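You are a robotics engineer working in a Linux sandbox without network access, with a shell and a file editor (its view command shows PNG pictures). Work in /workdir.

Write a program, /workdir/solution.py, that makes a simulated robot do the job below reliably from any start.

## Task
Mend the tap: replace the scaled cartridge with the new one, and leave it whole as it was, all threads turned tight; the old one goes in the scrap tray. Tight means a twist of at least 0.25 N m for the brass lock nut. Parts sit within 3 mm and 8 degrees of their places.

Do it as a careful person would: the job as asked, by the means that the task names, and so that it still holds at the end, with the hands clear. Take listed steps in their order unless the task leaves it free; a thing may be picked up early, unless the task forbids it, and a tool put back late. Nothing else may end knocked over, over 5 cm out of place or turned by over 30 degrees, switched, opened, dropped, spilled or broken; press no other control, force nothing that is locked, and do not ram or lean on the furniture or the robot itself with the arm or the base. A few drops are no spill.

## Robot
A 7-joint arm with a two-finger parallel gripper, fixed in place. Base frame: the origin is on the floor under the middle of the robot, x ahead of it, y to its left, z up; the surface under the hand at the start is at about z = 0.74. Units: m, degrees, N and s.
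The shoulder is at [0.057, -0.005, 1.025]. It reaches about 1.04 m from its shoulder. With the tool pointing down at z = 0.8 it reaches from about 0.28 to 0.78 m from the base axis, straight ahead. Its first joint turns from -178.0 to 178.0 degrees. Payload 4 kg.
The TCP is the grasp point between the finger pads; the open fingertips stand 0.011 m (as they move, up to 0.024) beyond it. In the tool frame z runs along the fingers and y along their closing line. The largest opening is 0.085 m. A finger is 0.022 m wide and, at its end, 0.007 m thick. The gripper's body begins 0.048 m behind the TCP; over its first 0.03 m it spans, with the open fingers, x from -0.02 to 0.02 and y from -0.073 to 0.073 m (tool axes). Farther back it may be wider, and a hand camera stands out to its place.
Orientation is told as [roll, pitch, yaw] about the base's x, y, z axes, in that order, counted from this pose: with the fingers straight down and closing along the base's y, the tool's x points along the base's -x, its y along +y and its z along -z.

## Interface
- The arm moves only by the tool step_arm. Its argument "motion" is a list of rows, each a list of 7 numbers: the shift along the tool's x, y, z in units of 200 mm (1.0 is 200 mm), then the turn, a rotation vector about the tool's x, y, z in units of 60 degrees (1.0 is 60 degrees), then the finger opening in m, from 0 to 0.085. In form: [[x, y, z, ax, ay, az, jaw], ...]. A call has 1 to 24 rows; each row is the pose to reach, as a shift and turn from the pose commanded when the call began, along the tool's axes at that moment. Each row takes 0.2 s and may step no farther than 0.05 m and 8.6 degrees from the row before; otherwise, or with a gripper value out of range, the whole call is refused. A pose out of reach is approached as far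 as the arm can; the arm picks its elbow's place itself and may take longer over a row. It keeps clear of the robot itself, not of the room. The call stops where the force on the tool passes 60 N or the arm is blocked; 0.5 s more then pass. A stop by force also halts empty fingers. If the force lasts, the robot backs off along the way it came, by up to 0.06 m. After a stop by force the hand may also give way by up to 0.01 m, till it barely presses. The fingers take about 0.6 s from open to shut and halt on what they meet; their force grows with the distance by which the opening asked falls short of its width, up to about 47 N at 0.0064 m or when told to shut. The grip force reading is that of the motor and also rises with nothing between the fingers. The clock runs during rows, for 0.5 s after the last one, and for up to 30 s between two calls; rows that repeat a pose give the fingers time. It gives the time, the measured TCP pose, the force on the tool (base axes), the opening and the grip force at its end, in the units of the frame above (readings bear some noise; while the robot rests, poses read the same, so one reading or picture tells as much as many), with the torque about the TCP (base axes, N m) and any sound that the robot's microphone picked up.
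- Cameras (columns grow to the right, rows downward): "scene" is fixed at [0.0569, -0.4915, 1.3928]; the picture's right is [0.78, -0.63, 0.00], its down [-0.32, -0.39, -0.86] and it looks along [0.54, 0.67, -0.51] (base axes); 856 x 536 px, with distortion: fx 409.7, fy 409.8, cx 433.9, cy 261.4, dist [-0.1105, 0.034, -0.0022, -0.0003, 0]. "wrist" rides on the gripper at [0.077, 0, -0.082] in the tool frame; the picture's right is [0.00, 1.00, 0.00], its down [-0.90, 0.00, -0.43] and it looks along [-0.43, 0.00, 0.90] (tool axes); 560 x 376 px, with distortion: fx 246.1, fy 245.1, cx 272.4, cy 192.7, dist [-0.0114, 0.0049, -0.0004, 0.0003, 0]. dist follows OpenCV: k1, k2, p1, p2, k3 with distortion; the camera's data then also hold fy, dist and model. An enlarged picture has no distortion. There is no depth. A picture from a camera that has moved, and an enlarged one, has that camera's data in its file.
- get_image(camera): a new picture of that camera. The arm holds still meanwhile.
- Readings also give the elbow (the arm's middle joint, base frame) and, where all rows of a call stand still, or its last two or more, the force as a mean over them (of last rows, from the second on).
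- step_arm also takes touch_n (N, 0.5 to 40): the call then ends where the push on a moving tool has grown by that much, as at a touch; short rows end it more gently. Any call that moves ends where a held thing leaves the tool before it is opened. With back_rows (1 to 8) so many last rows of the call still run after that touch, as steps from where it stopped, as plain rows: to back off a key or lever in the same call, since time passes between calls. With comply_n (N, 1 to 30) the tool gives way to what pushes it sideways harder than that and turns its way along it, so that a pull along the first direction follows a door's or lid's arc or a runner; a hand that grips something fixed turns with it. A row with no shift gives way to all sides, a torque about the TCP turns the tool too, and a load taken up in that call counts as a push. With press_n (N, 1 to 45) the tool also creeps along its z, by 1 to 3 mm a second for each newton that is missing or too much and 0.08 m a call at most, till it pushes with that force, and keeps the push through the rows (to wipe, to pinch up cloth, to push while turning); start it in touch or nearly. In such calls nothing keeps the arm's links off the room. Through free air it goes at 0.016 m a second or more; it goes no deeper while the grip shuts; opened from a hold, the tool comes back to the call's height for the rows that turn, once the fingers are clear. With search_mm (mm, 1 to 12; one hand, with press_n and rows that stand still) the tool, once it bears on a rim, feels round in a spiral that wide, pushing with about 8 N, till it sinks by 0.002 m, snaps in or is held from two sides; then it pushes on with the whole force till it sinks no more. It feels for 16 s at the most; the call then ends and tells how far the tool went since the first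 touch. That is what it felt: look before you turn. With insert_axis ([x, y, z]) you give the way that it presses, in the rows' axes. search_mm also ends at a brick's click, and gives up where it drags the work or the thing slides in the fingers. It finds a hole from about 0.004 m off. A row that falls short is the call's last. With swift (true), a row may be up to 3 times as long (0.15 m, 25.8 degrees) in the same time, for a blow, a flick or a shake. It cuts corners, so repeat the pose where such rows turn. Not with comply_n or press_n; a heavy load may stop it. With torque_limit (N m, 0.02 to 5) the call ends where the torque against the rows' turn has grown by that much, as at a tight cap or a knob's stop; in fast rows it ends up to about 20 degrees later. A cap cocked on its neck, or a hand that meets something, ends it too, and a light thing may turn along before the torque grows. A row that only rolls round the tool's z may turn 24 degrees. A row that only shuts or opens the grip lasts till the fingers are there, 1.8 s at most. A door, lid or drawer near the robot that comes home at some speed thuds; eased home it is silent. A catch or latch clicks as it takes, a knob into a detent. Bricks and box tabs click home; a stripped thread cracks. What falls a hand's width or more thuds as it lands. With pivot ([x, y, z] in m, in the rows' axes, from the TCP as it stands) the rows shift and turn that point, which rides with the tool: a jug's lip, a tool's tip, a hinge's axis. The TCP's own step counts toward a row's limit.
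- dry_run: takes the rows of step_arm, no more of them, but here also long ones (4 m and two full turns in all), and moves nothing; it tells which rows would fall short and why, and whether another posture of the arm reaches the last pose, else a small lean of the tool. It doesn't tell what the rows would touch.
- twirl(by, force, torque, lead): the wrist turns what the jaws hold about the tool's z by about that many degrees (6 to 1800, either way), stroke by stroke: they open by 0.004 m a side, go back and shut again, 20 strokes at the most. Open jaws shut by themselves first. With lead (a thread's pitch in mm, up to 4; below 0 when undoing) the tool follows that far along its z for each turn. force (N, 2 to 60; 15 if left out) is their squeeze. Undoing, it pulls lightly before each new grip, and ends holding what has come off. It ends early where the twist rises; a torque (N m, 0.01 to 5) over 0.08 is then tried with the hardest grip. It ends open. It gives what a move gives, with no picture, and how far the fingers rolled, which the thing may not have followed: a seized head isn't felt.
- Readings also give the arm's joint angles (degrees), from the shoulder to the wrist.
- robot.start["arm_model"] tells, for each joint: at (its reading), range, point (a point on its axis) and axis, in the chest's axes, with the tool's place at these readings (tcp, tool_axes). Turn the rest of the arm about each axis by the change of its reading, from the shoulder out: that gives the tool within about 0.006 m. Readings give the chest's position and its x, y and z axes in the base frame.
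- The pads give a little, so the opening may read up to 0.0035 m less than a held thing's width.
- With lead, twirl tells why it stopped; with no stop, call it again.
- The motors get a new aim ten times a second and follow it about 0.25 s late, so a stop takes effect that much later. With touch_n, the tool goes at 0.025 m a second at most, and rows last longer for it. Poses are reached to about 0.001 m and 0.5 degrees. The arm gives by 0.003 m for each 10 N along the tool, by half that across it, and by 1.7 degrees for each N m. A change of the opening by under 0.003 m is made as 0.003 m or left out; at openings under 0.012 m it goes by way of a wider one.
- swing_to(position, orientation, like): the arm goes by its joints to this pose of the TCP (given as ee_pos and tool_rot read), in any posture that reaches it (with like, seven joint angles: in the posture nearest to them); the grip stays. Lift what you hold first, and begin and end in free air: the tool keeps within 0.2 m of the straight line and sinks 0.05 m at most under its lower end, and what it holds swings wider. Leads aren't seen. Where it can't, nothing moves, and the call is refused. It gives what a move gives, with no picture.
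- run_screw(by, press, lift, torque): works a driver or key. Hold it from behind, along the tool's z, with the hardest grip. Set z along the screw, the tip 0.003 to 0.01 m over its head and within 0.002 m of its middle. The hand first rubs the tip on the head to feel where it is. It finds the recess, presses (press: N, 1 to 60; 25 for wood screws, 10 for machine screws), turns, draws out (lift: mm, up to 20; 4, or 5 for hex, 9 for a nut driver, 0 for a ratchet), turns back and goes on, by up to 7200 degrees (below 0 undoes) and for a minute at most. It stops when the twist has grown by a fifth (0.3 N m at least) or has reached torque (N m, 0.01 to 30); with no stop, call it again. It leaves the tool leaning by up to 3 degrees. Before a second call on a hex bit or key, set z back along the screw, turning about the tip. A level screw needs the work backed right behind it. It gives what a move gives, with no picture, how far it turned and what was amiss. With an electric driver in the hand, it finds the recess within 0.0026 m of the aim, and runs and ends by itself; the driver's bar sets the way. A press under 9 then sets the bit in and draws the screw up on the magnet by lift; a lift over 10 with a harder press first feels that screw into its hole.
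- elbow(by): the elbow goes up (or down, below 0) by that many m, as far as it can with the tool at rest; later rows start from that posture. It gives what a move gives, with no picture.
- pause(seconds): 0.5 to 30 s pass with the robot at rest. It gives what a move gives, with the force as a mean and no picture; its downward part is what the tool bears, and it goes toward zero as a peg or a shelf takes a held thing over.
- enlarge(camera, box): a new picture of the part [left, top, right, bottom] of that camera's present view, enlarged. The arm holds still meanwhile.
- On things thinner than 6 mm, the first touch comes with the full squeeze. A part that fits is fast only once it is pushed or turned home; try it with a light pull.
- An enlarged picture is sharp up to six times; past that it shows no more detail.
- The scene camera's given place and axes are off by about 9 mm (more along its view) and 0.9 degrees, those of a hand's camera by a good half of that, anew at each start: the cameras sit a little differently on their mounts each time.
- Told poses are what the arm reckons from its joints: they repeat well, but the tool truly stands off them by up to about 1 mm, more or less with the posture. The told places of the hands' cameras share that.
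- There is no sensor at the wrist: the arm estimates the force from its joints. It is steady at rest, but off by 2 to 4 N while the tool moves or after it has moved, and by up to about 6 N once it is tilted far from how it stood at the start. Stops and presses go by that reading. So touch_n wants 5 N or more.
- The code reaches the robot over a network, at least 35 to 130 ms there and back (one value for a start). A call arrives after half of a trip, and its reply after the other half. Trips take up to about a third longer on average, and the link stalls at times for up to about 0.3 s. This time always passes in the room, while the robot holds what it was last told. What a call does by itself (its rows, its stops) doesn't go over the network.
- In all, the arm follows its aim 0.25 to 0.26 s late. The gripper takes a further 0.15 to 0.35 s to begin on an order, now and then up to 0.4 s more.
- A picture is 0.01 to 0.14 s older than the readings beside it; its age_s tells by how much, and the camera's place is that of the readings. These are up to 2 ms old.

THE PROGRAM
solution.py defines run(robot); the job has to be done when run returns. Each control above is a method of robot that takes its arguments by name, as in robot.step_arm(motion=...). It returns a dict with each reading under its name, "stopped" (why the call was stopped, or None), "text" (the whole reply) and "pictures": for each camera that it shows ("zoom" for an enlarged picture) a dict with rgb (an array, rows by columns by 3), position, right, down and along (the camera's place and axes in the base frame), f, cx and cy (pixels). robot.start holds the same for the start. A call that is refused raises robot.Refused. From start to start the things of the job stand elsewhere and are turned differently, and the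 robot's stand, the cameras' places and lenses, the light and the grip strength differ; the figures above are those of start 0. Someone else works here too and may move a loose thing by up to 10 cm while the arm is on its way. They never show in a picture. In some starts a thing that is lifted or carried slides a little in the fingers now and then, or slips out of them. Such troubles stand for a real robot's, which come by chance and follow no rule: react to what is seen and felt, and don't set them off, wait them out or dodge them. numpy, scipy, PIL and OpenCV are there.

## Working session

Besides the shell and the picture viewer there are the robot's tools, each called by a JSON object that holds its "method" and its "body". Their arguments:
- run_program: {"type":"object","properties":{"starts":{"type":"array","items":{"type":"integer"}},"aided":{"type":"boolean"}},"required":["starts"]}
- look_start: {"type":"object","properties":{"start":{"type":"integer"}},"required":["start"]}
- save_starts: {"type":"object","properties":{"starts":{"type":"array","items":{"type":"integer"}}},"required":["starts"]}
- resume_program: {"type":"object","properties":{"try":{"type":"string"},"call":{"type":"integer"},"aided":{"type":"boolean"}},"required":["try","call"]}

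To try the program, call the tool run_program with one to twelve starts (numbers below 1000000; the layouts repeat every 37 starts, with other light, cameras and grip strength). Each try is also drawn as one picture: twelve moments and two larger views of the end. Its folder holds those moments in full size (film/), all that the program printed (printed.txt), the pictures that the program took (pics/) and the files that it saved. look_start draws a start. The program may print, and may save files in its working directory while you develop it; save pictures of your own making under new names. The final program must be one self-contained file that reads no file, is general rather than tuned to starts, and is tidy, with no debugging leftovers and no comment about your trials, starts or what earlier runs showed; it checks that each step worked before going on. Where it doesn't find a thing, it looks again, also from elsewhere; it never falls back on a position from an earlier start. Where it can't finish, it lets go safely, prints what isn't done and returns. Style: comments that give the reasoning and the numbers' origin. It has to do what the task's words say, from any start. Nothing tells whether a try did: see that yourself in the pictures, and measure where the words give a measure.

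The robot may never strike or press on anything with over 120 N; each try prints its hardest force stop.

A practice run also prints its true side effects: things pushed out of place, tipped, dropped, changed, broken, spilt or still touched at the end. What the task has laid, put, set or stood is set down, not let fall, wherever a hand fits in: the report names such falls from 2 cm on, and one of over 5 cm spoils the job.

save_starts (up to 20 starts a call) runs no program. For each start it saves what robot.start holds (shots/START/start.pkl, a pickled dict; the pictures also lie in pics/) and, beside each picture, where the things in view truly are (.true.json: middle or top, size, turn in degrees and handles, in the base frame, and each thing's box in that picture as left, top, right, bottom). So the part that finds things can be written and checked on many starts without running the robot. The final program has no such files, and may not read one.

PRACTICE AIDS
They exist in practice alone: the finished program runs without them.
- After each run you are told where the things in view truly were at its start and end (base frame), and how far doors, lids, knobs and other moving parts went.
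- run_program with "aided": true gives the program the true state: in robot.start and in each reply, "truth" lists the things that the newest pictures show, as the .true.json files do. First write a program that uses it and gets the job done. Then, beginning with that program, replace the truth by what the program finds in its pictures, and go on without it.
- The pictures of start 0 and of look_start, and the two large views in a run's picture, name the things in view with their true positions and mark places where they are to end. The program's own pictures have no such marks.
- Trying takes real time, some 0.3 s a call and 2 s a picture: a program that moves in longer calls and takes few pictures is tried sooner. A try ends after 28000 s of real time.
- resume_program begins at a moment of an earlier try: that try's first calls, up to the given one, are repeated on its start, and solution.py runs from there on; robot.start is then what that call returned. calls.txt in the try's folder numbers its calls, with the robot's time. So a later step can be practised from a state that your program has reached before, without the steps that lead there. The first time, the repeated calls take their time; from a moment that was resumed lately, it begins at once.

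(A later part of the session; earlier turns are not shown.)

```bash
cd /workdir; for f in dev/mk.sh dev/main.py dev/log.py dev/full.py dev/e_drop.py dev/e_sunk.py dev/final.py dev/ed.py dev/x.sh dev/lib.py dev/lg.sh dev/f.sh dev/pm.py dev/slips.py; do echo "=== $f"; cat $f; done
```

```text
=== dev/mk.sh
#!/bin/bash
cd /workdir; cat src/[a-y]_*.py dev/log.py "$@" > solution.py; python3 -m py_compile solution.py && python3 -m pyflakes solution.py 2>/dev/null; wc -l solution.py
=== dev/main.py
import warnings; warnings.filterwarnings("ignore",message="Gimbal")
def _a(p): return np.round(Rotation.from_matrix(p[:3,:3]).as_euler('xyz',degrees=True),1).tolist()
def _m(p,z=0): return np.round((p[:3,3]-[0,0,z])*1000,1).tolist()
def spy_on(robot):
    import builtins
    spy=Spy(robot); g=globals(); bf=g['best_fit']
    def best(view,shape,*a,**k):
        p,s,l=bf(view,shape,*a,**k); nm=[n for n,v in g.items() if v is shape][0]
        spy.say('   fit',nm,round(s,2),*((_m(p,BENCH),_a(p),int(l)) if p is not None else ())); return p,s,l
    g['best_fit']=best
    def note(self,view,score,change):
        f=sys._getframe(1).f_code.co_name
        spy.say('   note',f,[round(float(x),4) if isinstance(x,(float,np.floating)) else x for x in score if np.ndim(x)==0],*((_m(change),_a(change)) if change is not None else ()))
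        if self.held and spy.truth: spy.tell({OLD:'scaled'}.get(self.held,self.held))
    Job.note=note
    def pr(*a): spy.say('>>>',*a); builtins.print(f'[{spy.n}]',*a)
    g['print']=pr
    run_=Arm.run
    return spy
def keep_state(job,spy):
    """State after every attempt, for resumed runs."""
    att=job.attempt
    def attempt(*a):
        r=att(*a); spy.say('=== done',a[0].__name__,*a[1:],r,'tap',_m(job.tap,BENCH) if job.tap is not None else None)
        if a[0].__name__=='survey' and r:
            st=dict(err=job.camera.error,in_tool=job.camera.in_tool,wood=job.colours.wood,at_start=[(v.picture,v.opening) for v in job.at_start],stations=job.stations,
                    grid=(job.inland[0].corner,job.inland[0].cell),inland=job.inland[1],leaflet=job.leaflet,first=job.latest.picture,shoulder=job.arm.shoulder,
                    start={k:v for k,v in spy.start.items() if k not in('pictures','truth')})
            pickle.dump(st,open('state_survey.pkl','wb')); spy.say('   leaflet',job.leaflet is not None and (_m(job.leaflet,BENCH),_a(job.leaflet)),'cam',_m(job.camera.error),_a(job.camera.error),'new',job.places.get(NEW,np.eye(4))[:2,3])
        pickle.dump({k:getattr(job,k) for k in('tap','tray','places')},open(f'state_{spy.n:03d}.pkl','wb'))
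        return r
    job.attempt=attempt
def revive(spy,folder,n,now=True):
    """A Job as it was after call n of an earlier try."""
    st=pickle.load(open(f'/workdir/runs/{folder}/state_survey.pkl','rb')); real=spy.start
    spy.start=dict(st['start'],pictures={'wrist':st['first']}); job=Job(spy); spy.start=real
    job.camera.error=st['err']; job.colours.wood=st['wood']; job.stations=st['stations']; job.leaflet=st['leaflet']
    job.at_start=[View(p,job.camera,o) for p,o in st['at_start']]
    g=Grid((0,0),0.7,st['grid'][1]); g=Grid(st['grid'][0]-g.corner,0.7,g.cell); job.inland=(g,st['inland'])
    job.__dict__.update(pickle.load(open(f'/workdir/runs/{folder}/state_{n:03d}.pkl','rb')))
    if now:
        job.arm.reading=real if 'ee_pos' in real else spy.pause(seconds=0.5); job.arm.sync(); job.arm.jaw=0.0 if job.held else min(0.085,job.arm.reading['opening'])
    return job
def guarded(spy,f):
    import traceback
    try: f()
    except Exception as e:
        spy.say(traceback.format_exc()); print('CRASH',repr(e)[:200])
=== dev/log.py


# ---------------------------------------------------------------- development only
import pickle, sys
class Spy:
    """Logs every call and keeps every picture."""
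    def __init__(s, robot):
        s.r=robot; s.start=robot.start; s.Refused=robot.Refused; s.n=0; s.tag=''; s.truth={}; s.f=open('log.txt','w'); s.last=robot.start
        s.keep(robot.start,'start')
    def say(s,*a):
        s.f.write(" ".join(str(x) for x in a)+"\n"); s.f.flush()
    def keep(s,r,name):
        for t in r.get('truth') or []:
            if 'centre' in t: s.truth[t['name']]=t
        if r['pictures']:
            pics={k:v for k,v in r['pictures'].items() if k!='scene' or name!='start'}
            pickle.dump(dict(pictures=pics,truth=r.get('truth'),reading={k:v for k,v in s.last.items() if k not in('pictures','truth')}),open(f'p{s.n:03d}_{name}.pkl','wb'))
    def __getattr__(s,name):
        def call(**kw):
            r=getattr(s.r,name)(**kw); s.n+=1
            tag=[]; f=sys._getframe(1)
            while f and len(tag)<2:
                if f.f_code.co_name not in('run','call','look','zoom','grip','release','<lambda>','<module>','send','go','attempt','mend','travel','view_from','<listcomp>','<genexpr>'): tag.append(f.f_code.co_name)
                f=f.f_back
            if 'ee_pos' in r:
                s.last=r
                keys=('mean force','time','ee_pos','tool_rot','ft_','opening','grip_force','joint angles','elbow','chest','joints allow')
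                x=[l[:110] for l in r['text'].split('\n') if not l.startswith(keys)]
                o={k:v for k,v in kw.items() if k not in('motion','swift')}
                p=r['ee_pos']
                s.say(s.n,tag[0],f"t{r['time']} n{len(kw.get('motion',[]))} [{p[0]*1e3:.1f} {p[1]*1e3:.1f} {(p[2]-.74)*1e3:.1f}]",r['tool_rot'],'F',r.get('mean force',r['ft_force']),'Tz',r['ft_torque'][2],'op',round(r['opening']*1e3,1),round(r['grip_force']),'q7',round(r['joint angles'][6]),o or '',x or '')
            if name=='dry_run': s.say(s.n,'dry',r['text'][:90]); return r
            s.keep(r,'_'.join(tag[::-1]))
            return r
        return call
    def tell(s,*names):
        for n,t in s.truth.items():
            if any(k in n for k in names): s.say('     T',n,t['centre'],t['yaw'],'tilt',t['tilt'],t['foot_top_z'])
=== dev/full.py
def run(robot):
    spy=spy_on(robot); job=Job(spy); keep_state(job,spy); guarded(spy,job.mend)
=== dev/e_drop.py
def run(robot):
    spy=spy_on(robot); job=Job(spy); keep_state(job,spy)
    rng=np.random.default_rng(int(abs(spy.start['ee_pos'][0]*1e5)+abs(spy.start['ee_pos'][1]*1e7))+SEED)
    plan={k:rng.random()<p for k,p in ODDS.items()}; arm=job.arm; real=arm.run; phase=['']
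    att=job.attempt
    def attempt(step,*n): phase[0]=step.__name__; return att(step,*n)
    job.attempt=attempt
    def run_(**o):
        key=(job.held,'on' if phase[0]=='put_on' else 'off')
        if plan.get(key) and sys._getframe(2).f_code.co_name=='travel' and len(arm.queue)>=6:
            plan[key]=False; q=arm.queue; k=int(rng.integers(0,max(1,len(q)-5)))
            arm.queue=q[:k]+[(s,min(0.085,job.handle.width+0.014)) for s,_ in q[k:k+3]]; real()
            print('MONKEY drops',*key,'at',np.round((arm.here()-[0,0,BENCH])*1000).tolist())
            arm.sync(); arm.to(jaw=0.0).wait(1); real(); arm.sync()
            if arm.reading['opening']>0.005: arm.to(jaw=0.085).wait(2); real(); arm.to(arm.pos+0.03*UP).to(jaw=0.0).wait(1); real()
            return 'the held thing left the tool'
        return real(**o)
    arm.run=run_
    find=job.find
    def find_(name):
        v=find(name); spy.say('   found',name,bool(v)); spy.tell({OLD:'scaled'}.get(name,name)); return v
    job.find=find_
    guarded(spy,job.mend)
SEED=0
ODDS={('lever','off'):0.3,('shroud','off'):0.8,('nut','off'):0.4,(OLD,'off'):0.25,(NEW,'on'):0.25,('nut','on'):0.25,('shroud','on'):0.4,('lever','on'):0.3}
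=== dev/e_sunk.py
def run(robot):
    spy=spy_on(robot); job=revive(spy,'022_start101',46); guarded(spy,lambda: test(job,spy))
def see(job,spy,xy):
    job.hover(xy,(0.22,0.26)); v=job.zoom(at(xy,0.01),0.14); spy.tell('shroud')
    p,s,l=best_fit(v,SHROUD,[job.rest_poses('shroud',Rest(t,0,0.0245),xy) for t in (50,80,110,140)]+[job.rest_poses('shroud',r,xy) for r in PARTS['shroud'].rests[:3]],0.04)
    return p
def test(job,spy):
    arm=job.arm; xy=np.array([0.56,-0.19])
    for how in ('across','across','along'):
        p=see(job,spy,xy); xy=SHROUD.middle(p)[:2]
        if SHROUD.lowest(p)[2]>BENCH-0.01: print('free now'); return
        ax=heading(p[:2,2]); w=0.036 if how=='along' else 0.055
        yaws=[ax+90,ax-90] if how=='along' else [ax,ax+180]
        tool=min((frame(at(xy,0.0015+reach_of_tips(w)),y) for y in yaws),key=lambda t:abs(arm.twist(t)-180))
        job.travel(shifted(tool,0.04*UP),w+0.025)
        v=job.zoom(at(xy,0.01),0.11); spy.tell('shroud'); p,s,l=best_fit(v,SHROUD,[[frame(p[:3,3],d)@frame(-p[:3,3])@p for d in (-8,0,8)]],0.02)
        tool[:2,3]=SHROUD.middle(p)[:2]; arm.to(shifted(tool,0.04*UP)).to(tool,step=0.01).wait(1); spy.say('#### ',how,arm.run(touch_n=9))
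        arm.to(jaw=0.0).wait(2); arm.run(); job.zoom(at(xy,0.01),0.11); spy.tell('shroud')
        for k in range(10):
            arm.to(arm.pos+0.005*UP,step=0.003).wait(2); st=arm.run()
            if k%3==2 or st: job.zoom(arm.here()-0.02*UP,0.11); spy.tell('shroud')
            if arm.reading['opening']<0.01: break
        if arm.reading['opening']>0.02:
            arm.to(arm.pos-0.05*UP,step=0.005); arm.run(touch_n=6); job.zoom(arm.here()-0.02*UP,0.11); spy.tell('shroud')
        arm.to(jaw=w+0.02).wait(2); arm.run(); job.rise(0.05)
=== dev/final.py
import re,glob
s=''.join(open(f).read() for f in sorted(glob.glob('/workdir/src/[a-y]_*.py')))
s=re.sub(r'\n    def note\(self, view, score, change\):\n        pass\n','',s)
s=re.sub(r'\n +self\.note\(.*','',s)
head=open('/workdir/src/0_doc.txt').read()
open('/workdir/solution.py','w').write(head+s.rstrip()+'\n\n\ndef run(robot):\n    Job(robot).mend()\n')
=== dev/ed.py
def sub(path,a,b,count=1):
    p='/workdir/src/'+path; s=open(p).read()
    assert s.count(a)>=1,(path,a[:60])
    assert count!=1 or s.count(a)==1,('many',path,a[:60])
    open(p,'w').write(s.replace(a,b))
=== dev/x.sh
#!/bin/bash
cd /workdir; f=$1; shift; cat src/[a-y]_*.py dev/lib.py $f > /tmp/x.py; python3 /tmp/x.py "$@"
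=== dev/lib.py

import pickle,glob,time,sys
from PIL import Image,ImageDraw
def load(f): return pickle.load(open(f,'rb'))
class Run:
    def __init__(s,name,cal=(2,4)):
        s.name=name; d=s.raw(0); st=dict(d['reading'],pictures=d['pictures']); s.start=st
        s.cam=Camera(st)
        s.col=Colours(s.view(0))
        for n in (0,)+tuple(cal): v=s.view(n); s.cam.add(v,s.col.masks(v)['wood'])
        s.cam.solve()
    def raw(s,n): return load(glob.glob(f'runs/{s.name}/p{n:03d}_*.pkl')[0])
    def nums(s,tag): return sorted(int(f.split('/p')[-1][:3]) for f in glob.glob(f'runs/{s.name}/p*{tag}*.pkl'))
    def view(s,n):
        d=s.raw(n); p=d['pictures']; v=View(p.get('zoom') or p['wrist'],s.cam,d['reading']['opening']); v.truth={t['name']:t for t in d['truth'] or []}; v.zoom='zoom' in p; v.n=n; v.reading=d['reading']; return v
def overlay(view,items,k=1,text=''):
    im=Image.fromarray(view.rgb).resize((560*k,376*k),Image.LANCZOS); d=ImageDraw.Draw(im)
    for shape,pose in items:
        if pose is None: continue
        for u,v in (drawn(view,shape,pose)[1]+.5)*k: d.point((u,v),fill=(0,255,0)); d.point((u+1,v),fill=(0,255,0))
    d.text((3,3),text,fill=(255,255,0)); return im
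def sheet(ims,cols,w=560,out='pics/a.png'):
    h=w*ims[0].size[1]//ims[0].size[0]; W=Image.new('RGB',(cols*w,-(-len(ims)//cols)*h))
    for k,i in enumerate(ims): W.paste(i.resize((w,h),Image.LANCZOS),(k%cols*w,k//cols*h))
    W.save(out)
def ang(p): return np.round(Rotation.from_matrix(p[:3,:3]).as_euler('xyz',degrees=True),1)
def mm(p): return np.round((p[:3,3]-[0,0,BENCH])*1000,1)
np.set_printoptions(suppress=True,linewidth=200)
class Run10(Run):
    def __init__(s,k):
        s.name=f'010_start{k}'; s.start=load(f'runs/{s.name}/vA.pkl'); s.cam=Camera(s.start); s.T={}
        for n in 'ABC': s.cam.add(s.view(n))
        s.cam.solve()
    def view(s,n):
        d=load(f'runs/{s.name}/v{n}.pkl'); p=d['pictures']; v=View(p.get('zoom') or p['wrist'],s.cam,0.085); v.truth={t['name']:t for t in d['truth'] or []}; s.T.update(v.truth); v.n=n; return v
class RunS(Run):
    """A run of the full program, with its own calibration."""
    def __init__(s,name):
        s.name=name; d=s.raw(0); s.start=dict(d['reading'],pictures=d['pictures']); s.cam=Camera(s.start); s.st=load(f'runs/{name}/state_survey.pkl'); s.cam.error=s.st['err']
class FakeRobot:
    Refused=RuntimeError
    def __init__(s,st): s.start=st
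    def dry_run(s,**k): return {'text':'every row is in reach'}
def offline(folder,n):
    st=load(f'runs/{folder}/state_survey.pkl'); job=Job(FakeRobot(dict(st['start'],pictures={'wrist':st['first']})))
    job.camera.error=st['err']; job.colours.wood=st['wood']; job.stations=st['stations']; job.leaflet=st['leaflet']
    job.at_start=[View(p,job.camera,o) for p,o in st['at_start']]
    g=Grid((0,0),0.7,st['grid'][1]); g=Grid(st['grid'][0]-g.corner,0.7,g.cell); job.inland=(g,st['inland'])
    job.__dict__.update(load(f'runs/{folder}/state_{n:03d}.pkl')); return job
import json
class Pics:
    """The pictures of a run without logs; the camera is uncorrected."""
    def __init__(s,name):
        s.name=name; p=s.pic(0); tool=frame((0,0,0)); s.cam=Camera.__new__(Camera); s.cam.error=np.eye(4)
        s.cam.in_tool=load('runs/020_start57/state_survey.pkl')['in_tool']; s.col=Colours(s.view(0))
    def pic(s,n):
        f=[f for f in glob.glob(f'runs/{s.name}/pics/{n:03d}_*.png') if 'scene' not in f][0]
        return dict(json.load(open(f[:-3]+'json')),rgb=np.array(Image.open(f).convert('RGB')))
    def view(s,n,op=0.085): return View(s.pic(n),s.cam,op)
=== dev/lg.sh
#!/bin/bash
# compact view of a log: dir from to
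awk -v a=${2:-0} -v b=${3:-9999} '{ if ($1 ~ /^[0-9]+$/) n=$1; if (n>=a && n<=b) print }' /workdir/runs/$1/log.txt | sed -e "s/, / /g; s/stopped in row/STOP/; s/the force on the tool changed by as much as was asked.*/touch/; s/: the commanded.*//; s/-0\.0\b/0/g; s/\b0\.0\b/0/g; s/chrome //; s/^     T/  T/" | cut -c1-${4:-200}
=== dev/f.sh
#!/bin/bash
# fits, truths, setbacks only
dev/lg.sh $1 $2 $3 ${4:-125} | awk '{ if ($1 ~ /^[0-9]+$/) {n=$1; if ($0 ~ /STOP|reach|blocked/ && $0 !~ /dry/) print $1,$2,$5,$6,$7,$8,$9,$10,$NF} else print n":"$0 }' | grep -v -e 'fit TRAY' -e 'found .* True' | sed 's/  */ /g'
=== dev/pm.py
import sys,pickle,glob,os,numpy as np
from PIL import Image,ImageDraw
# pm.py cols width run:n,a-b,a-b/tag ...
cols,w=int(sys.argv[1]),int(sys.argv[2]); h=w*376//560; fs=[]
if os.path.exists('pics/a.png'): os.remove('pics/a.png')
for a in sys.argv[3:]:
    r,ns=a.split(':'); al=sorted(glob.glob(f'runs/{r}/p[0-9]*.pkl')); num=lambda f:int(f.split('/p')[-1].split('_')[0])
    for n in ns.split(','):
        n,_,tag=n.partition('/'); lo,hi=(map(int,n.split('-')) if '-' in n else (int(n),int(n)))
        fs+=[f for f in al if lo<=num(f)<=hi and tag in f]
W=Image.new('RGB',(cols*w,-(-len(fs)//cols)*h))
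for k,f in enumerate(fs):
    c=list(pickle.load(open(f,'rb'))['pictures'].values())[0]
    i=Image.fromarray(c['rgb']).resize((w,h),Image.LANCZOS); ImageDraw.Draw(i).text((3,3),f[5:-4],fill=(255,255,0)); W.paste(i,(k%cols*w,k//cols*h))
W.save('pics/a.png')
=== dev/slips.py
import re,glob,sys
for d in sorted(sum((glob.glob(f'runs/{p}*/log.txt') for p in sys.argv[1:]),[])):
    L=open(d).read().split('\n')
    for i,l in enumerate(L):
        m=re.match(r'>>> Setback: the (.*) slipped',l)
        if not m: continue
        nm=m[1]; key={'old cartridge':'scaled'}.get(nm,nm); monkey=any('MONKEY' in x for x in L[max(0,i-4):i])
        prev=[x for x in L[max(0,i-5):i] if re.match(r'\d+ \w+ t',x)][-1]; pos=re.search(r'\[([-\d. ]+)\]',prev)[1].split()
        T=None
        for j in range(i,min(len(L),i+150)):
            if L[j].startswith('     T') and key in L[j] and ('found' in L[j-1] or 'note' in L[j-1]): T=L[j]; break
        if not T: print(d[5:-8],nm,'?'); continue
        c=eval(re.search(r'(\[.*?\])',T)[1]); tilt=re.search(r'tilt (\d+)',T)[1]
        print(d[5:-8],'M' if monkey else 'REAL',nm,prev.split()[1],'z',round(float(pos[2])),'-> dist',round(((c[0]*1e3-float(pos[0]))**2+(c[1]*1e3-float(pos[1]))**2)**.5),'tilt',tilt,'z',round(c[2]*1e3-740))
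```

```bash
cd /workdir; for s in 112 116 119; do echo "== $s"; grep -n -e MONKEY -e Setback runs/026_start$s/log.txt | head -30 | cut -c1-150; ls runs/026_start$s/state_* | xargs -n1 basename | tr '\n' ' '; done; python3 dev/slips.py 026 | grep shroud
```

```text
== 112
36:>>> MONKEY drops shroud off at [461.0, 211.0, 195.0]
39:>>> Setback: the shroud slipped out of the fingers.
79:>>> Setback: the shroud is no longer where it was.
134:>>> Setback: the shroud is no longer where it was.
186:>>> Setback: the shroud is nowhere to be seen.
225:>>> Setback: the shroud is no longer where it was.
267:>>> Setback: the fingers didn't find the shroud.
296:>>> Setback: the shroud is no longer where it was.
338:>>> Setback: the fingers didn't find the shroud.
state_011.pkl state_022.pkl state_265.pkl state_survey.pkl == 116
23:>>> MONKEY drops lever off at [539.0, 250.0, 96.0]
26:>>> Setback: the lever slipped out of the fingers.
55:>>> MONKEY drops shroud off at [604.0, -109.0, 92.0]
58:>>> Setback: the shroud slipped out of the fingers.
91:>>> Setback: the fingers didn't find the shroud.
185:>>> Setback: the nut doesn't come off.
310:>>> Setback: the shroud slipped out of the fingers.
347:>>> Setback: the fingers didn't find the shroud.
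392:>>> Setback: the fingers didn't find the shroud.
451:>>> Setback: the shroud is no longer where it was.
499:>>> Setback: the shroud is no longer where it was.
548:>>> Setback: the shroud is no longer where it was.
596:>>> Setback: the shroud is no longer where it was.
650:>>> Setback: the shroud is no longer where it was.
state_011.pkl state_036.pkl state_117.pkl state_163.pkl state_178.pkl state_201.pkl state_233.pkl state_549.pkl state_survey.pkl == 119
36:>>> MONKEY drops shroud off at [511.0, 218.0, 194.0]
39:>>> Setback: the shroud slipped out of the fingers.
62:>>> Setback: out of reach.
92:>>> Setback: the fingers didn't find the shroud.
136:>>> Setback: the fingers didn't find the shroud.
164:>>> Setback: the shroud is no longer where it was.
204:>>> Setback: out of reach.
225:>>> Setback: out of reach.
248:>>> Setback: out of reach.
state_012.pkl state_023.pkl state_195.pkl state_survey.pkl 026_start111 M shroud run_ z 187 -> dist 32 tilt 96 z 3
026_start112 M shroud run_ z 194 -> dist 219 tilt 90 z -15
026_start114 M shroud run_ z 93 -> dist 14 tilt 0 z 16
026_start115 M shroud run_ z 191 -> dist 66 tilt 37 z 137
026_start115 REAL shroud run_ z 190 -> dist 122 tilt 160 z 22
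026_start116 M shroud run_ z 92 -> dist 87 tilt 57 z 7
026_start116 REAL shroud run_ z 187 -> dist 111 tilt 90 z -15
026_start117 M shroud run_ z 160 -> dist 6 tilt 0 z 16
026_start118 M shroud run_ z 193 -> dist 55 tilt 0 z 16
026_start119 M shroud run_ z 194 -> dist 285 tilt 90 z -3
026_start120 M shroud run_ z 194 -> dist 99 tilt 160 z 21
026_start120 M shroud run_ z 189 -> dist 40 tilt 0 z 16
026_start121 M shroud run_ z 159 -> dist 255 tilt 100 z 1
```

```bash
cd /workdir; dev/f.sh 026_start112 20 130 | head -60; head -40 runs/026_start112/calls.txt | cut -c1-120; python3 dev/pm.py 4 400 026_start112:26-110/examine,26-110/pick
```

```text
20 run_ [525.4 -17.9 25.3] [0 11.6 177.7] touc
22:=== done take_off lever True tap [649.8 100.2 0]
28: note regard [0.5628] [0.3 0.5 0.2] [-0.1 0.7 0]
28: T dome shroud [0.65 0.1 0.921] -90.0 tilt 0 [0.904 0.937]
30:>>> MONKEY drops shroud off at [461.0 211.0 195.0]
32:>>> Setback: the shroud slipped out of the fingers.
34: fit CARTRIDGE 0.74 [645.8 -177.2 0] [0 0 89.3] 297
34: T new cartridge [0.647 -0.175 0.775] 179.0 tilt 0 [0.74 0.811]
36: fit LEVER 0.69 [527.0 -17.9 0] [0 0 178.6] 488
36: T mixer lever [0.49 -0.016 0.756] -92.0 tilt 0 [0.74 0.771]
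47: fit SHROUD 0.42 [219.5 311.7 10.3] [180.0 72.0 178.9] 283
47: T dome shroud [0.256 0.287 0.725] 162.0 tilt 90 [0.687 0.764]
49: fit SHROUD 0.37 [184.9 333.5 10.3] [-180.0 72.0 -179.6] 285
59: fit SHROUD 0.43 [220.5 311.6 10.3] [-180.0 72.0 178.3] 281
59: T dome shroud [0.256 0.287 0.725] 162.0 tilt 90 [0.687 0.764]
61: fit SHROUD 0.16 [204.0 340.0 10.3] [-180.0 72.0 -176.2] 276
61: note pick [0.1582] [5.4 27.9 -16.5] [-5.2 -0.1 -1.7]
61:>>> Setback: the shroud is no longer where it was.
64: fit CARTRIDGE 0.75 [645.8 -176.9 0] [0 0 89.5] 280
64: T new cartridge [0.647 -0.175 0.775] 179.0 tilt 0 [0.74 0.811]
66: fit LEVER 0.7 [527.1 -18.0 0] [0 0 178.5] 486
66: T mixer lever [0.49 -0.016 0.756] -92.0 tilt 0 [0.74 0.771]
68: fit SHROUD 0.38 [185.5 334.1 10.3] [-180.0 72.0 -179.5] 289
78: fit SHROUD 0.43 [220.5 311.6 10.3] [-180.0 72.0 178.9] 284
78: T dome shroud [0.256 0.287 0.725] 162.0 tilt 90 [0.687 0.764]
80: fit SHROUD 0.38 [185.7 334.5 10.3] [-180.0 72.0 -179.4] 290
90: fit SHROUD 0.43 [220.7 311.5 10.3] [180.0 72.0 178.6] 283
90: T dome shroud [0.256 0.287 0.725] 162.0 tilt 90 [0.687 0.764]
92: fit SHROUD 0.37 [186.2 333.9 10.3] [-180.0 72.0 -179.5] 289
102: fit SHROUD 0.43 [220.4 311.6 10.3] [-180.0 72.0 178.4] 285
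102: T dome shroud [0.256 0.287 0.725] 162.0 tilt 90 [0.687 0.764]
104: fit SHROUD 0.16 [208.3 338.8 10.3] [-180.0 72.0 -176.9] 271
104: note pick [0.1571] [4.0 26.9 -12.2] [-4.5 -0.1 -1.5]
104:>>> Setback: the shroud is no longer where it was.
107: fit CARTRIDGE 0.75 [645.9 -176.9 0] [0 0 89.3] 279
107: T new cartridge [0.647 -0.175 0.775] 179.0 tilt 0 [0.74 0.811]
109: fit LEVER 0.71 [526.9 -18.0 0] [0 0 178.6] 485
109: T mixer lever [0.49 -0.016 0.756] -92.0 tilt 0 [0.74 0.771]
111: fit SHROUD 0.38 [185.5 332.3 10.3] [-180.0 72.0 -179.5] 287
121: fit SHROUD 0.43 [220.7 311.3 10.3] [180.0 72.0 178.8] 284
121: T dome shroud [0.256 0.287 0.725] 162.0 tilt 90 [0.687 0.764]
123: fit SHROUD 0.38 [186.3 332.0 10.3] [-180.0 72.0 -179.5] 286
1 2.1 s step_arm
2 2.2 s get_image
3 6.0 s step_arm
4 6.2 s get_image
5 8.1 s step_arm
6 8.3 s get_image
7 10.2 s step_arm
8 10.3 s get_image
9 12.4 s step_arm
10 12.5 s get_image
11 16.1 s enlarge
12 20.6 s step_arm
13 23.1 s step_arm
14 25.1 s step_arm
15 27.1 s step_arm
16 28.8 s step_arm
17 29.8 s step_arm
18 29.9 s enlarge
19 34.1 s step_arm
20 36.7 s step_arm
21 38.1 s step_arm
22 39.5 s step_arm
23 41.9 s step_arm
24 44.6 s step_arm
25 46.6 s step_arm
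26 48.4 s step_arm
27 50.0 s step_arm
28 51.7 s step_arm
29 51.8 s enlarge
30 54.8 s step_arm
31 56.6 s step_arm
32 57.6 s step_arm
33 58.9 s step_arm
34 61.5 s step_arm
35 61.6 s enlarge
36 64.0 s step_arm
37 64.1 s enlarge
38 67.9 s step_arm
39 68.0 s get_image
40 70.0 s step_arm
```

View /workdir/pics/a.png

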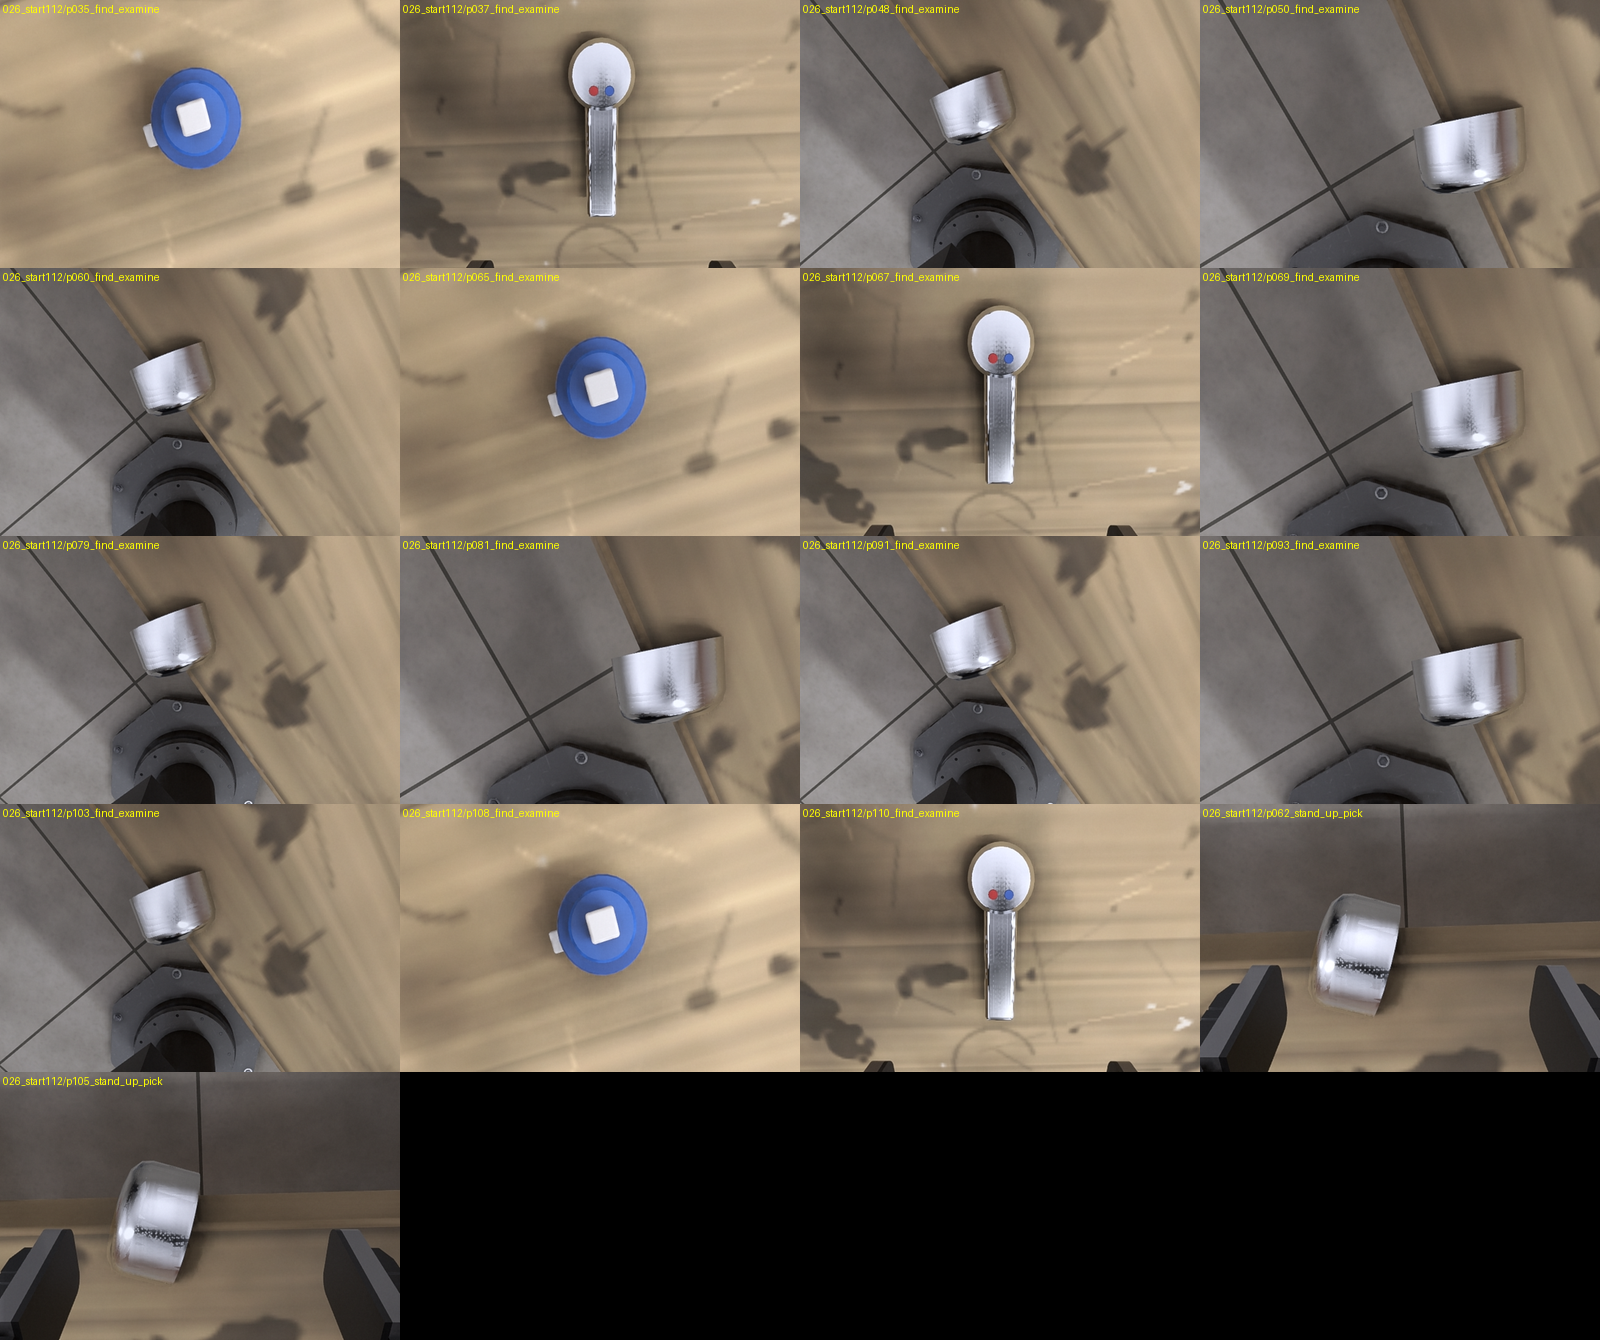

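```bash
cd /workdir; dev/f.sh 026_start116 255 400 | grep -v -e CARTRIDGE -e cartridge -e LEVER -e lever -e NUT -e 'lock nut'| head -40; echo; dev/f.sh 026_start119 28 200 | grep -v -e CARTRIDGE -e cartridge -e LEVER -e lever | head -50; python3 dev/pm.py 4 400 026_start116:280-345/pick,280-300/examine 026_start119:45-130/examine,45-130/pick
```

```text
265: fit SHROUD 0.29 [549.8 106.0 10.3] [180.0 72.0 81.8] 279
267: fit SHROUD 0.45 [679.3 -168.0 27.5] [109.9 90.0 0] 375
267: T dome shroud [0.685 -0.188 0.725] 160.0 tilt 90 [0.69 0.76]
270: fit SHROUD 0.24 [680.3 -170.0 27.5] [115.3 90.0 0] 238
270: note pick [0.244] [0 1.6 1.5] [5.4 0 0]
274:>>> Setback: the fingers didn't find the shroud.
278: fit SHROUD 0.29 [687.7 -163.1 10.3] [180.0 72.0 65.2] 281
288: fit SHROUD 0.31 [545.3 103.9 10.3] [180.0 72.0 90.6] 278
290: fit SHROUD 0.44 [681.2 -168.4 27.5] [109.8 90.0 0] 379
290: T dome shroud [0.685 -0.188 0.725] 160.0 tilt 90 [0.69 0.76]
292: fit SHROUD 0.3 [686.8 -162.8 10.3] [180.0 72.0 68.9] 279
302: fit SHROUD 0.31 [550.8 105.8 10.3] [180.0 72.0 94.7] 289
304: fit SHROUD 0.44 [681.4 -168.4 27.5] [109.9 90.0 0] 379
304: T dome shroud [0.685 -0.188 0.725] 160.0 tilt 90 [0.69 0.76]
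307: fit SHROUD 0.34 [694.1 -175.3 27.5] [106.6 90.0 0] 240
307: note pick [0.3394] [0 14.4 2.2] [-3.3 0 0]
311:>>> Setback: the fingers didn't find the shroud.
327: fit SHROUD 0.29 [688.3 -162.8 10.3] [180.0 72.0 64.1] 278
337: fit SHROUD 0.3 [551.8 105.7 10.3] [180.0 72.0 94.4] 287
339: fit SHROUD 0.34 [857.8 -286.5 10.3] [180.0 72.0 75.3] 244
341: fit SHROUD 0.45 [682.3 -168.7 27.5] [109.8 90.0 0] 382
341: T dome shroud [0.685 -0.188 0.725] 160.0 tilt 90 [0.69 0.76]
343: fit SHROUD 0.28 [689.5 -162.8 10.3] [180.0 72.0 61.7] 278
353: fit SHROUD 0.29 [551.1 105.4 10.3] [-180.0 72.0 92.9] 287
356: fit SHROUD 0.34 [828.0 -318.5 27.5] [-0.1 90.0 0] 325
358: fit SHROUD 0.45 [682.4 -168.9 27.5] [109.9 90.0 0] 380
358: T dome shroud [0.685 -0.188 0.725] 160.0 tilt 90 [0.69 0.76]
361: fit SHROUD 0.19 [691.0 -179.6 27.5] [108.9 90.0 0] 264
361: note pick [0.1896] [0 11.8 7.1] [-1.0 0 0]
361:>>> Setback: the shroud is no longer where it was.
366: fit SHROUD 0.3 [688.2 -163.0 10.3] [-180.0 72.0 64.4] 277
376: fit SHROUD 0.3 [548.7 105.5 10.3] [-180.0 72.0 96.1] 285
379: fit SHROUD 0.31 [827.0 -317.7 27.5] [0.4 90.0 0] 324
381: fit SHROUD 0.47 [681.9 -168.6 27.5] [110.0 90.0 0] 386
381: T dome shroud [0.685 -0.188 0.725] 160.0 tilt 90 [0.69 0.76]
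383: fit SHROUD 0.29 [689.3 -163.0 10.3] [180.0 72.0 61.9] 279
393: fit SHROUD 0.32 [551.9 106.0 10.3] [180.0 72.0 94.1] 288
396: fit SHROUD 0.32 [826.7 -317.4 27.5] [0.4 90.0 0] 324
398: fit SHROUD 0.46 [682.4 -168.7 27.5] [109.8 90.0 0] 381
398: T dome shroud [0.685 -0.188 0.725] 160.0 tilt 90 [0.69 0.76]

28: note regard [0.572] [0.5 -0.2 0.8] [0 0.2 0]
28: T dome shroud [0.649 0.05 0.921] -90.0 tilt 0 [0.904 0.937]
30:>>> MONKEY drops shroud off at [511.0 218.0 194.0]
32:>>> Setback: the shroud slipped out of the fingers.
46: fit SHROUD 0.25 [400.1 359.4 10.3] [180.0 72.0 -99.1] 300
48: fit SHROUD 0.47 [210.2 5.2 27.5] [0.5 90.0 0] 371
50 run_ [130.8 4.4 261.2] [-0.1 -0.2 -175.9] as
50:>>> Setback: out of reach.
64: fit SHROUD 0.39 [342.5 425.1 27.5] [163.3 90.0 0] 381
66: fit SHROUD 0.56 [460.2 -53.6 27.5] [101.9 90.0 0] 372
68: fit SHROUD 0.34 [205.4 5.8 10.3] [-180.0 72.0 -157.4] 250
68: found shroud False
68: T dome shroud [0.321 0.431 0.737] 53.0 tilt 90 [0.704 0.77]
73:>>> Setback: the fingers didn't find the shroud.
87: fit SHROUD 0.31 [371.3 436.9 10.3] [180.0 72.0 -27.7] 277
87: T dome shroud [0.351 0.449 0.737] -116.0 tilt 89 [0.704 0.77]
89: fit SHROUD 0.25 [353.6 451.5 10.3] [180.0 72.0 -48.0] 297
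99: fit SHROUD 0.3 [343.7 406.0 10.3] [180.0 72.0 -129.2] 244
101: fit SHROUD 0.33 [221.1 138.2 10.3] [180.0 72.0 88.8] 275
101: T dome shroud [0.35 0.422 0.737] 124.0 tilt 89 [0.704 0.77]
103: fit SHROUD 0.3 [218.7 144.9 10.3] [-180.0 72.0 86.6] 158
103: note pick [0.3039] [2.1 -2.5 -6.4] [2.1 0 0.7]
107:>>> Setback: the fingers didn't find the shroud.
113: fit SHROUD 0.43 [220.7 102.0 27.5] [0.9 90.0 0] 360
115: fit SHROUD 0.39 [246.6 113.7 27.5] [179.9 90.0 0] 186
115: T dome shroud [0.337 0.442 0.737] -20.0 tilt 89 [0.704 0.77]
117: fit SHROUD 0.41 [246.4 121.1 27.5] [179.9 90.0 0] 184
117: T dome shroud [0.339 0.445 0.737] -33.0 tilt 89 [0.704 0.77]
119: fit SHROUD 0.4 [246.4 127.8 27.5] [179.9 90.0 0] 185
119: T dome shroud [0.341 0.448 0.737] -46.0 tilt 89 [0.704 0.77]
122: fit SHROUD 0.19 [254.1 116.6 27.5] [-178.8 90.0 0] 379
122: note pick [0.1867] [0 11.2 -7.7] [1.3 0 0]
122:>>> Setback: the shroud is no longer where it was.
129: fit SHROUD 0.4 [246.7 131.8 27.5] [180.0 90.0 0] 185
140: fit SHROUD 0.23 [360.1 422.2 14.2] [180.0 44.0 25.0] 369
142: fit SHROUD 0.55 [460.0 -53.3 27.5] [101.6 90.0 0] 367
142: found shroud False
142: T dome shroud [0.349 0.42 0.737] 91.0 tilt 89 [0.704 0.77]
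152: fit SHROUD 0.38 [336.1 421.1 4.1] [0 80.0 94.7] 211
154: fit SHROUD 0.41 [221.9 109.2 10.3] [-180.0 72.0 90.2] 274
156 run_ [158.5 24.9 225.3] [0.3 -0.2 -165.5] approached
156:>>> Setback: out of reach.
170: fit SHROUD 0.3 [377.2 420.8 10.3] [-180.0 72.0 -57.4] 266
172 run_ [163.9 45.9 214.5] [-0.2 -0.1 -161.1] approached
172:>>> Setback: out of reach.
186: fit SHROUD 0.29 [357.4 412.3 27.5] [-158.5 90.0 0] 367
188: fit SHROUD 0.56 [460.5 -53.4 27.5] [101.8 90.0 0] 372
190 run_ [164.0 -22.3 216.9] [0.2 0.4 167.8] approached
190:>>> Setback: out of reach.
194:=== done take_off shroud False tap [650.1 49.6 0]
```

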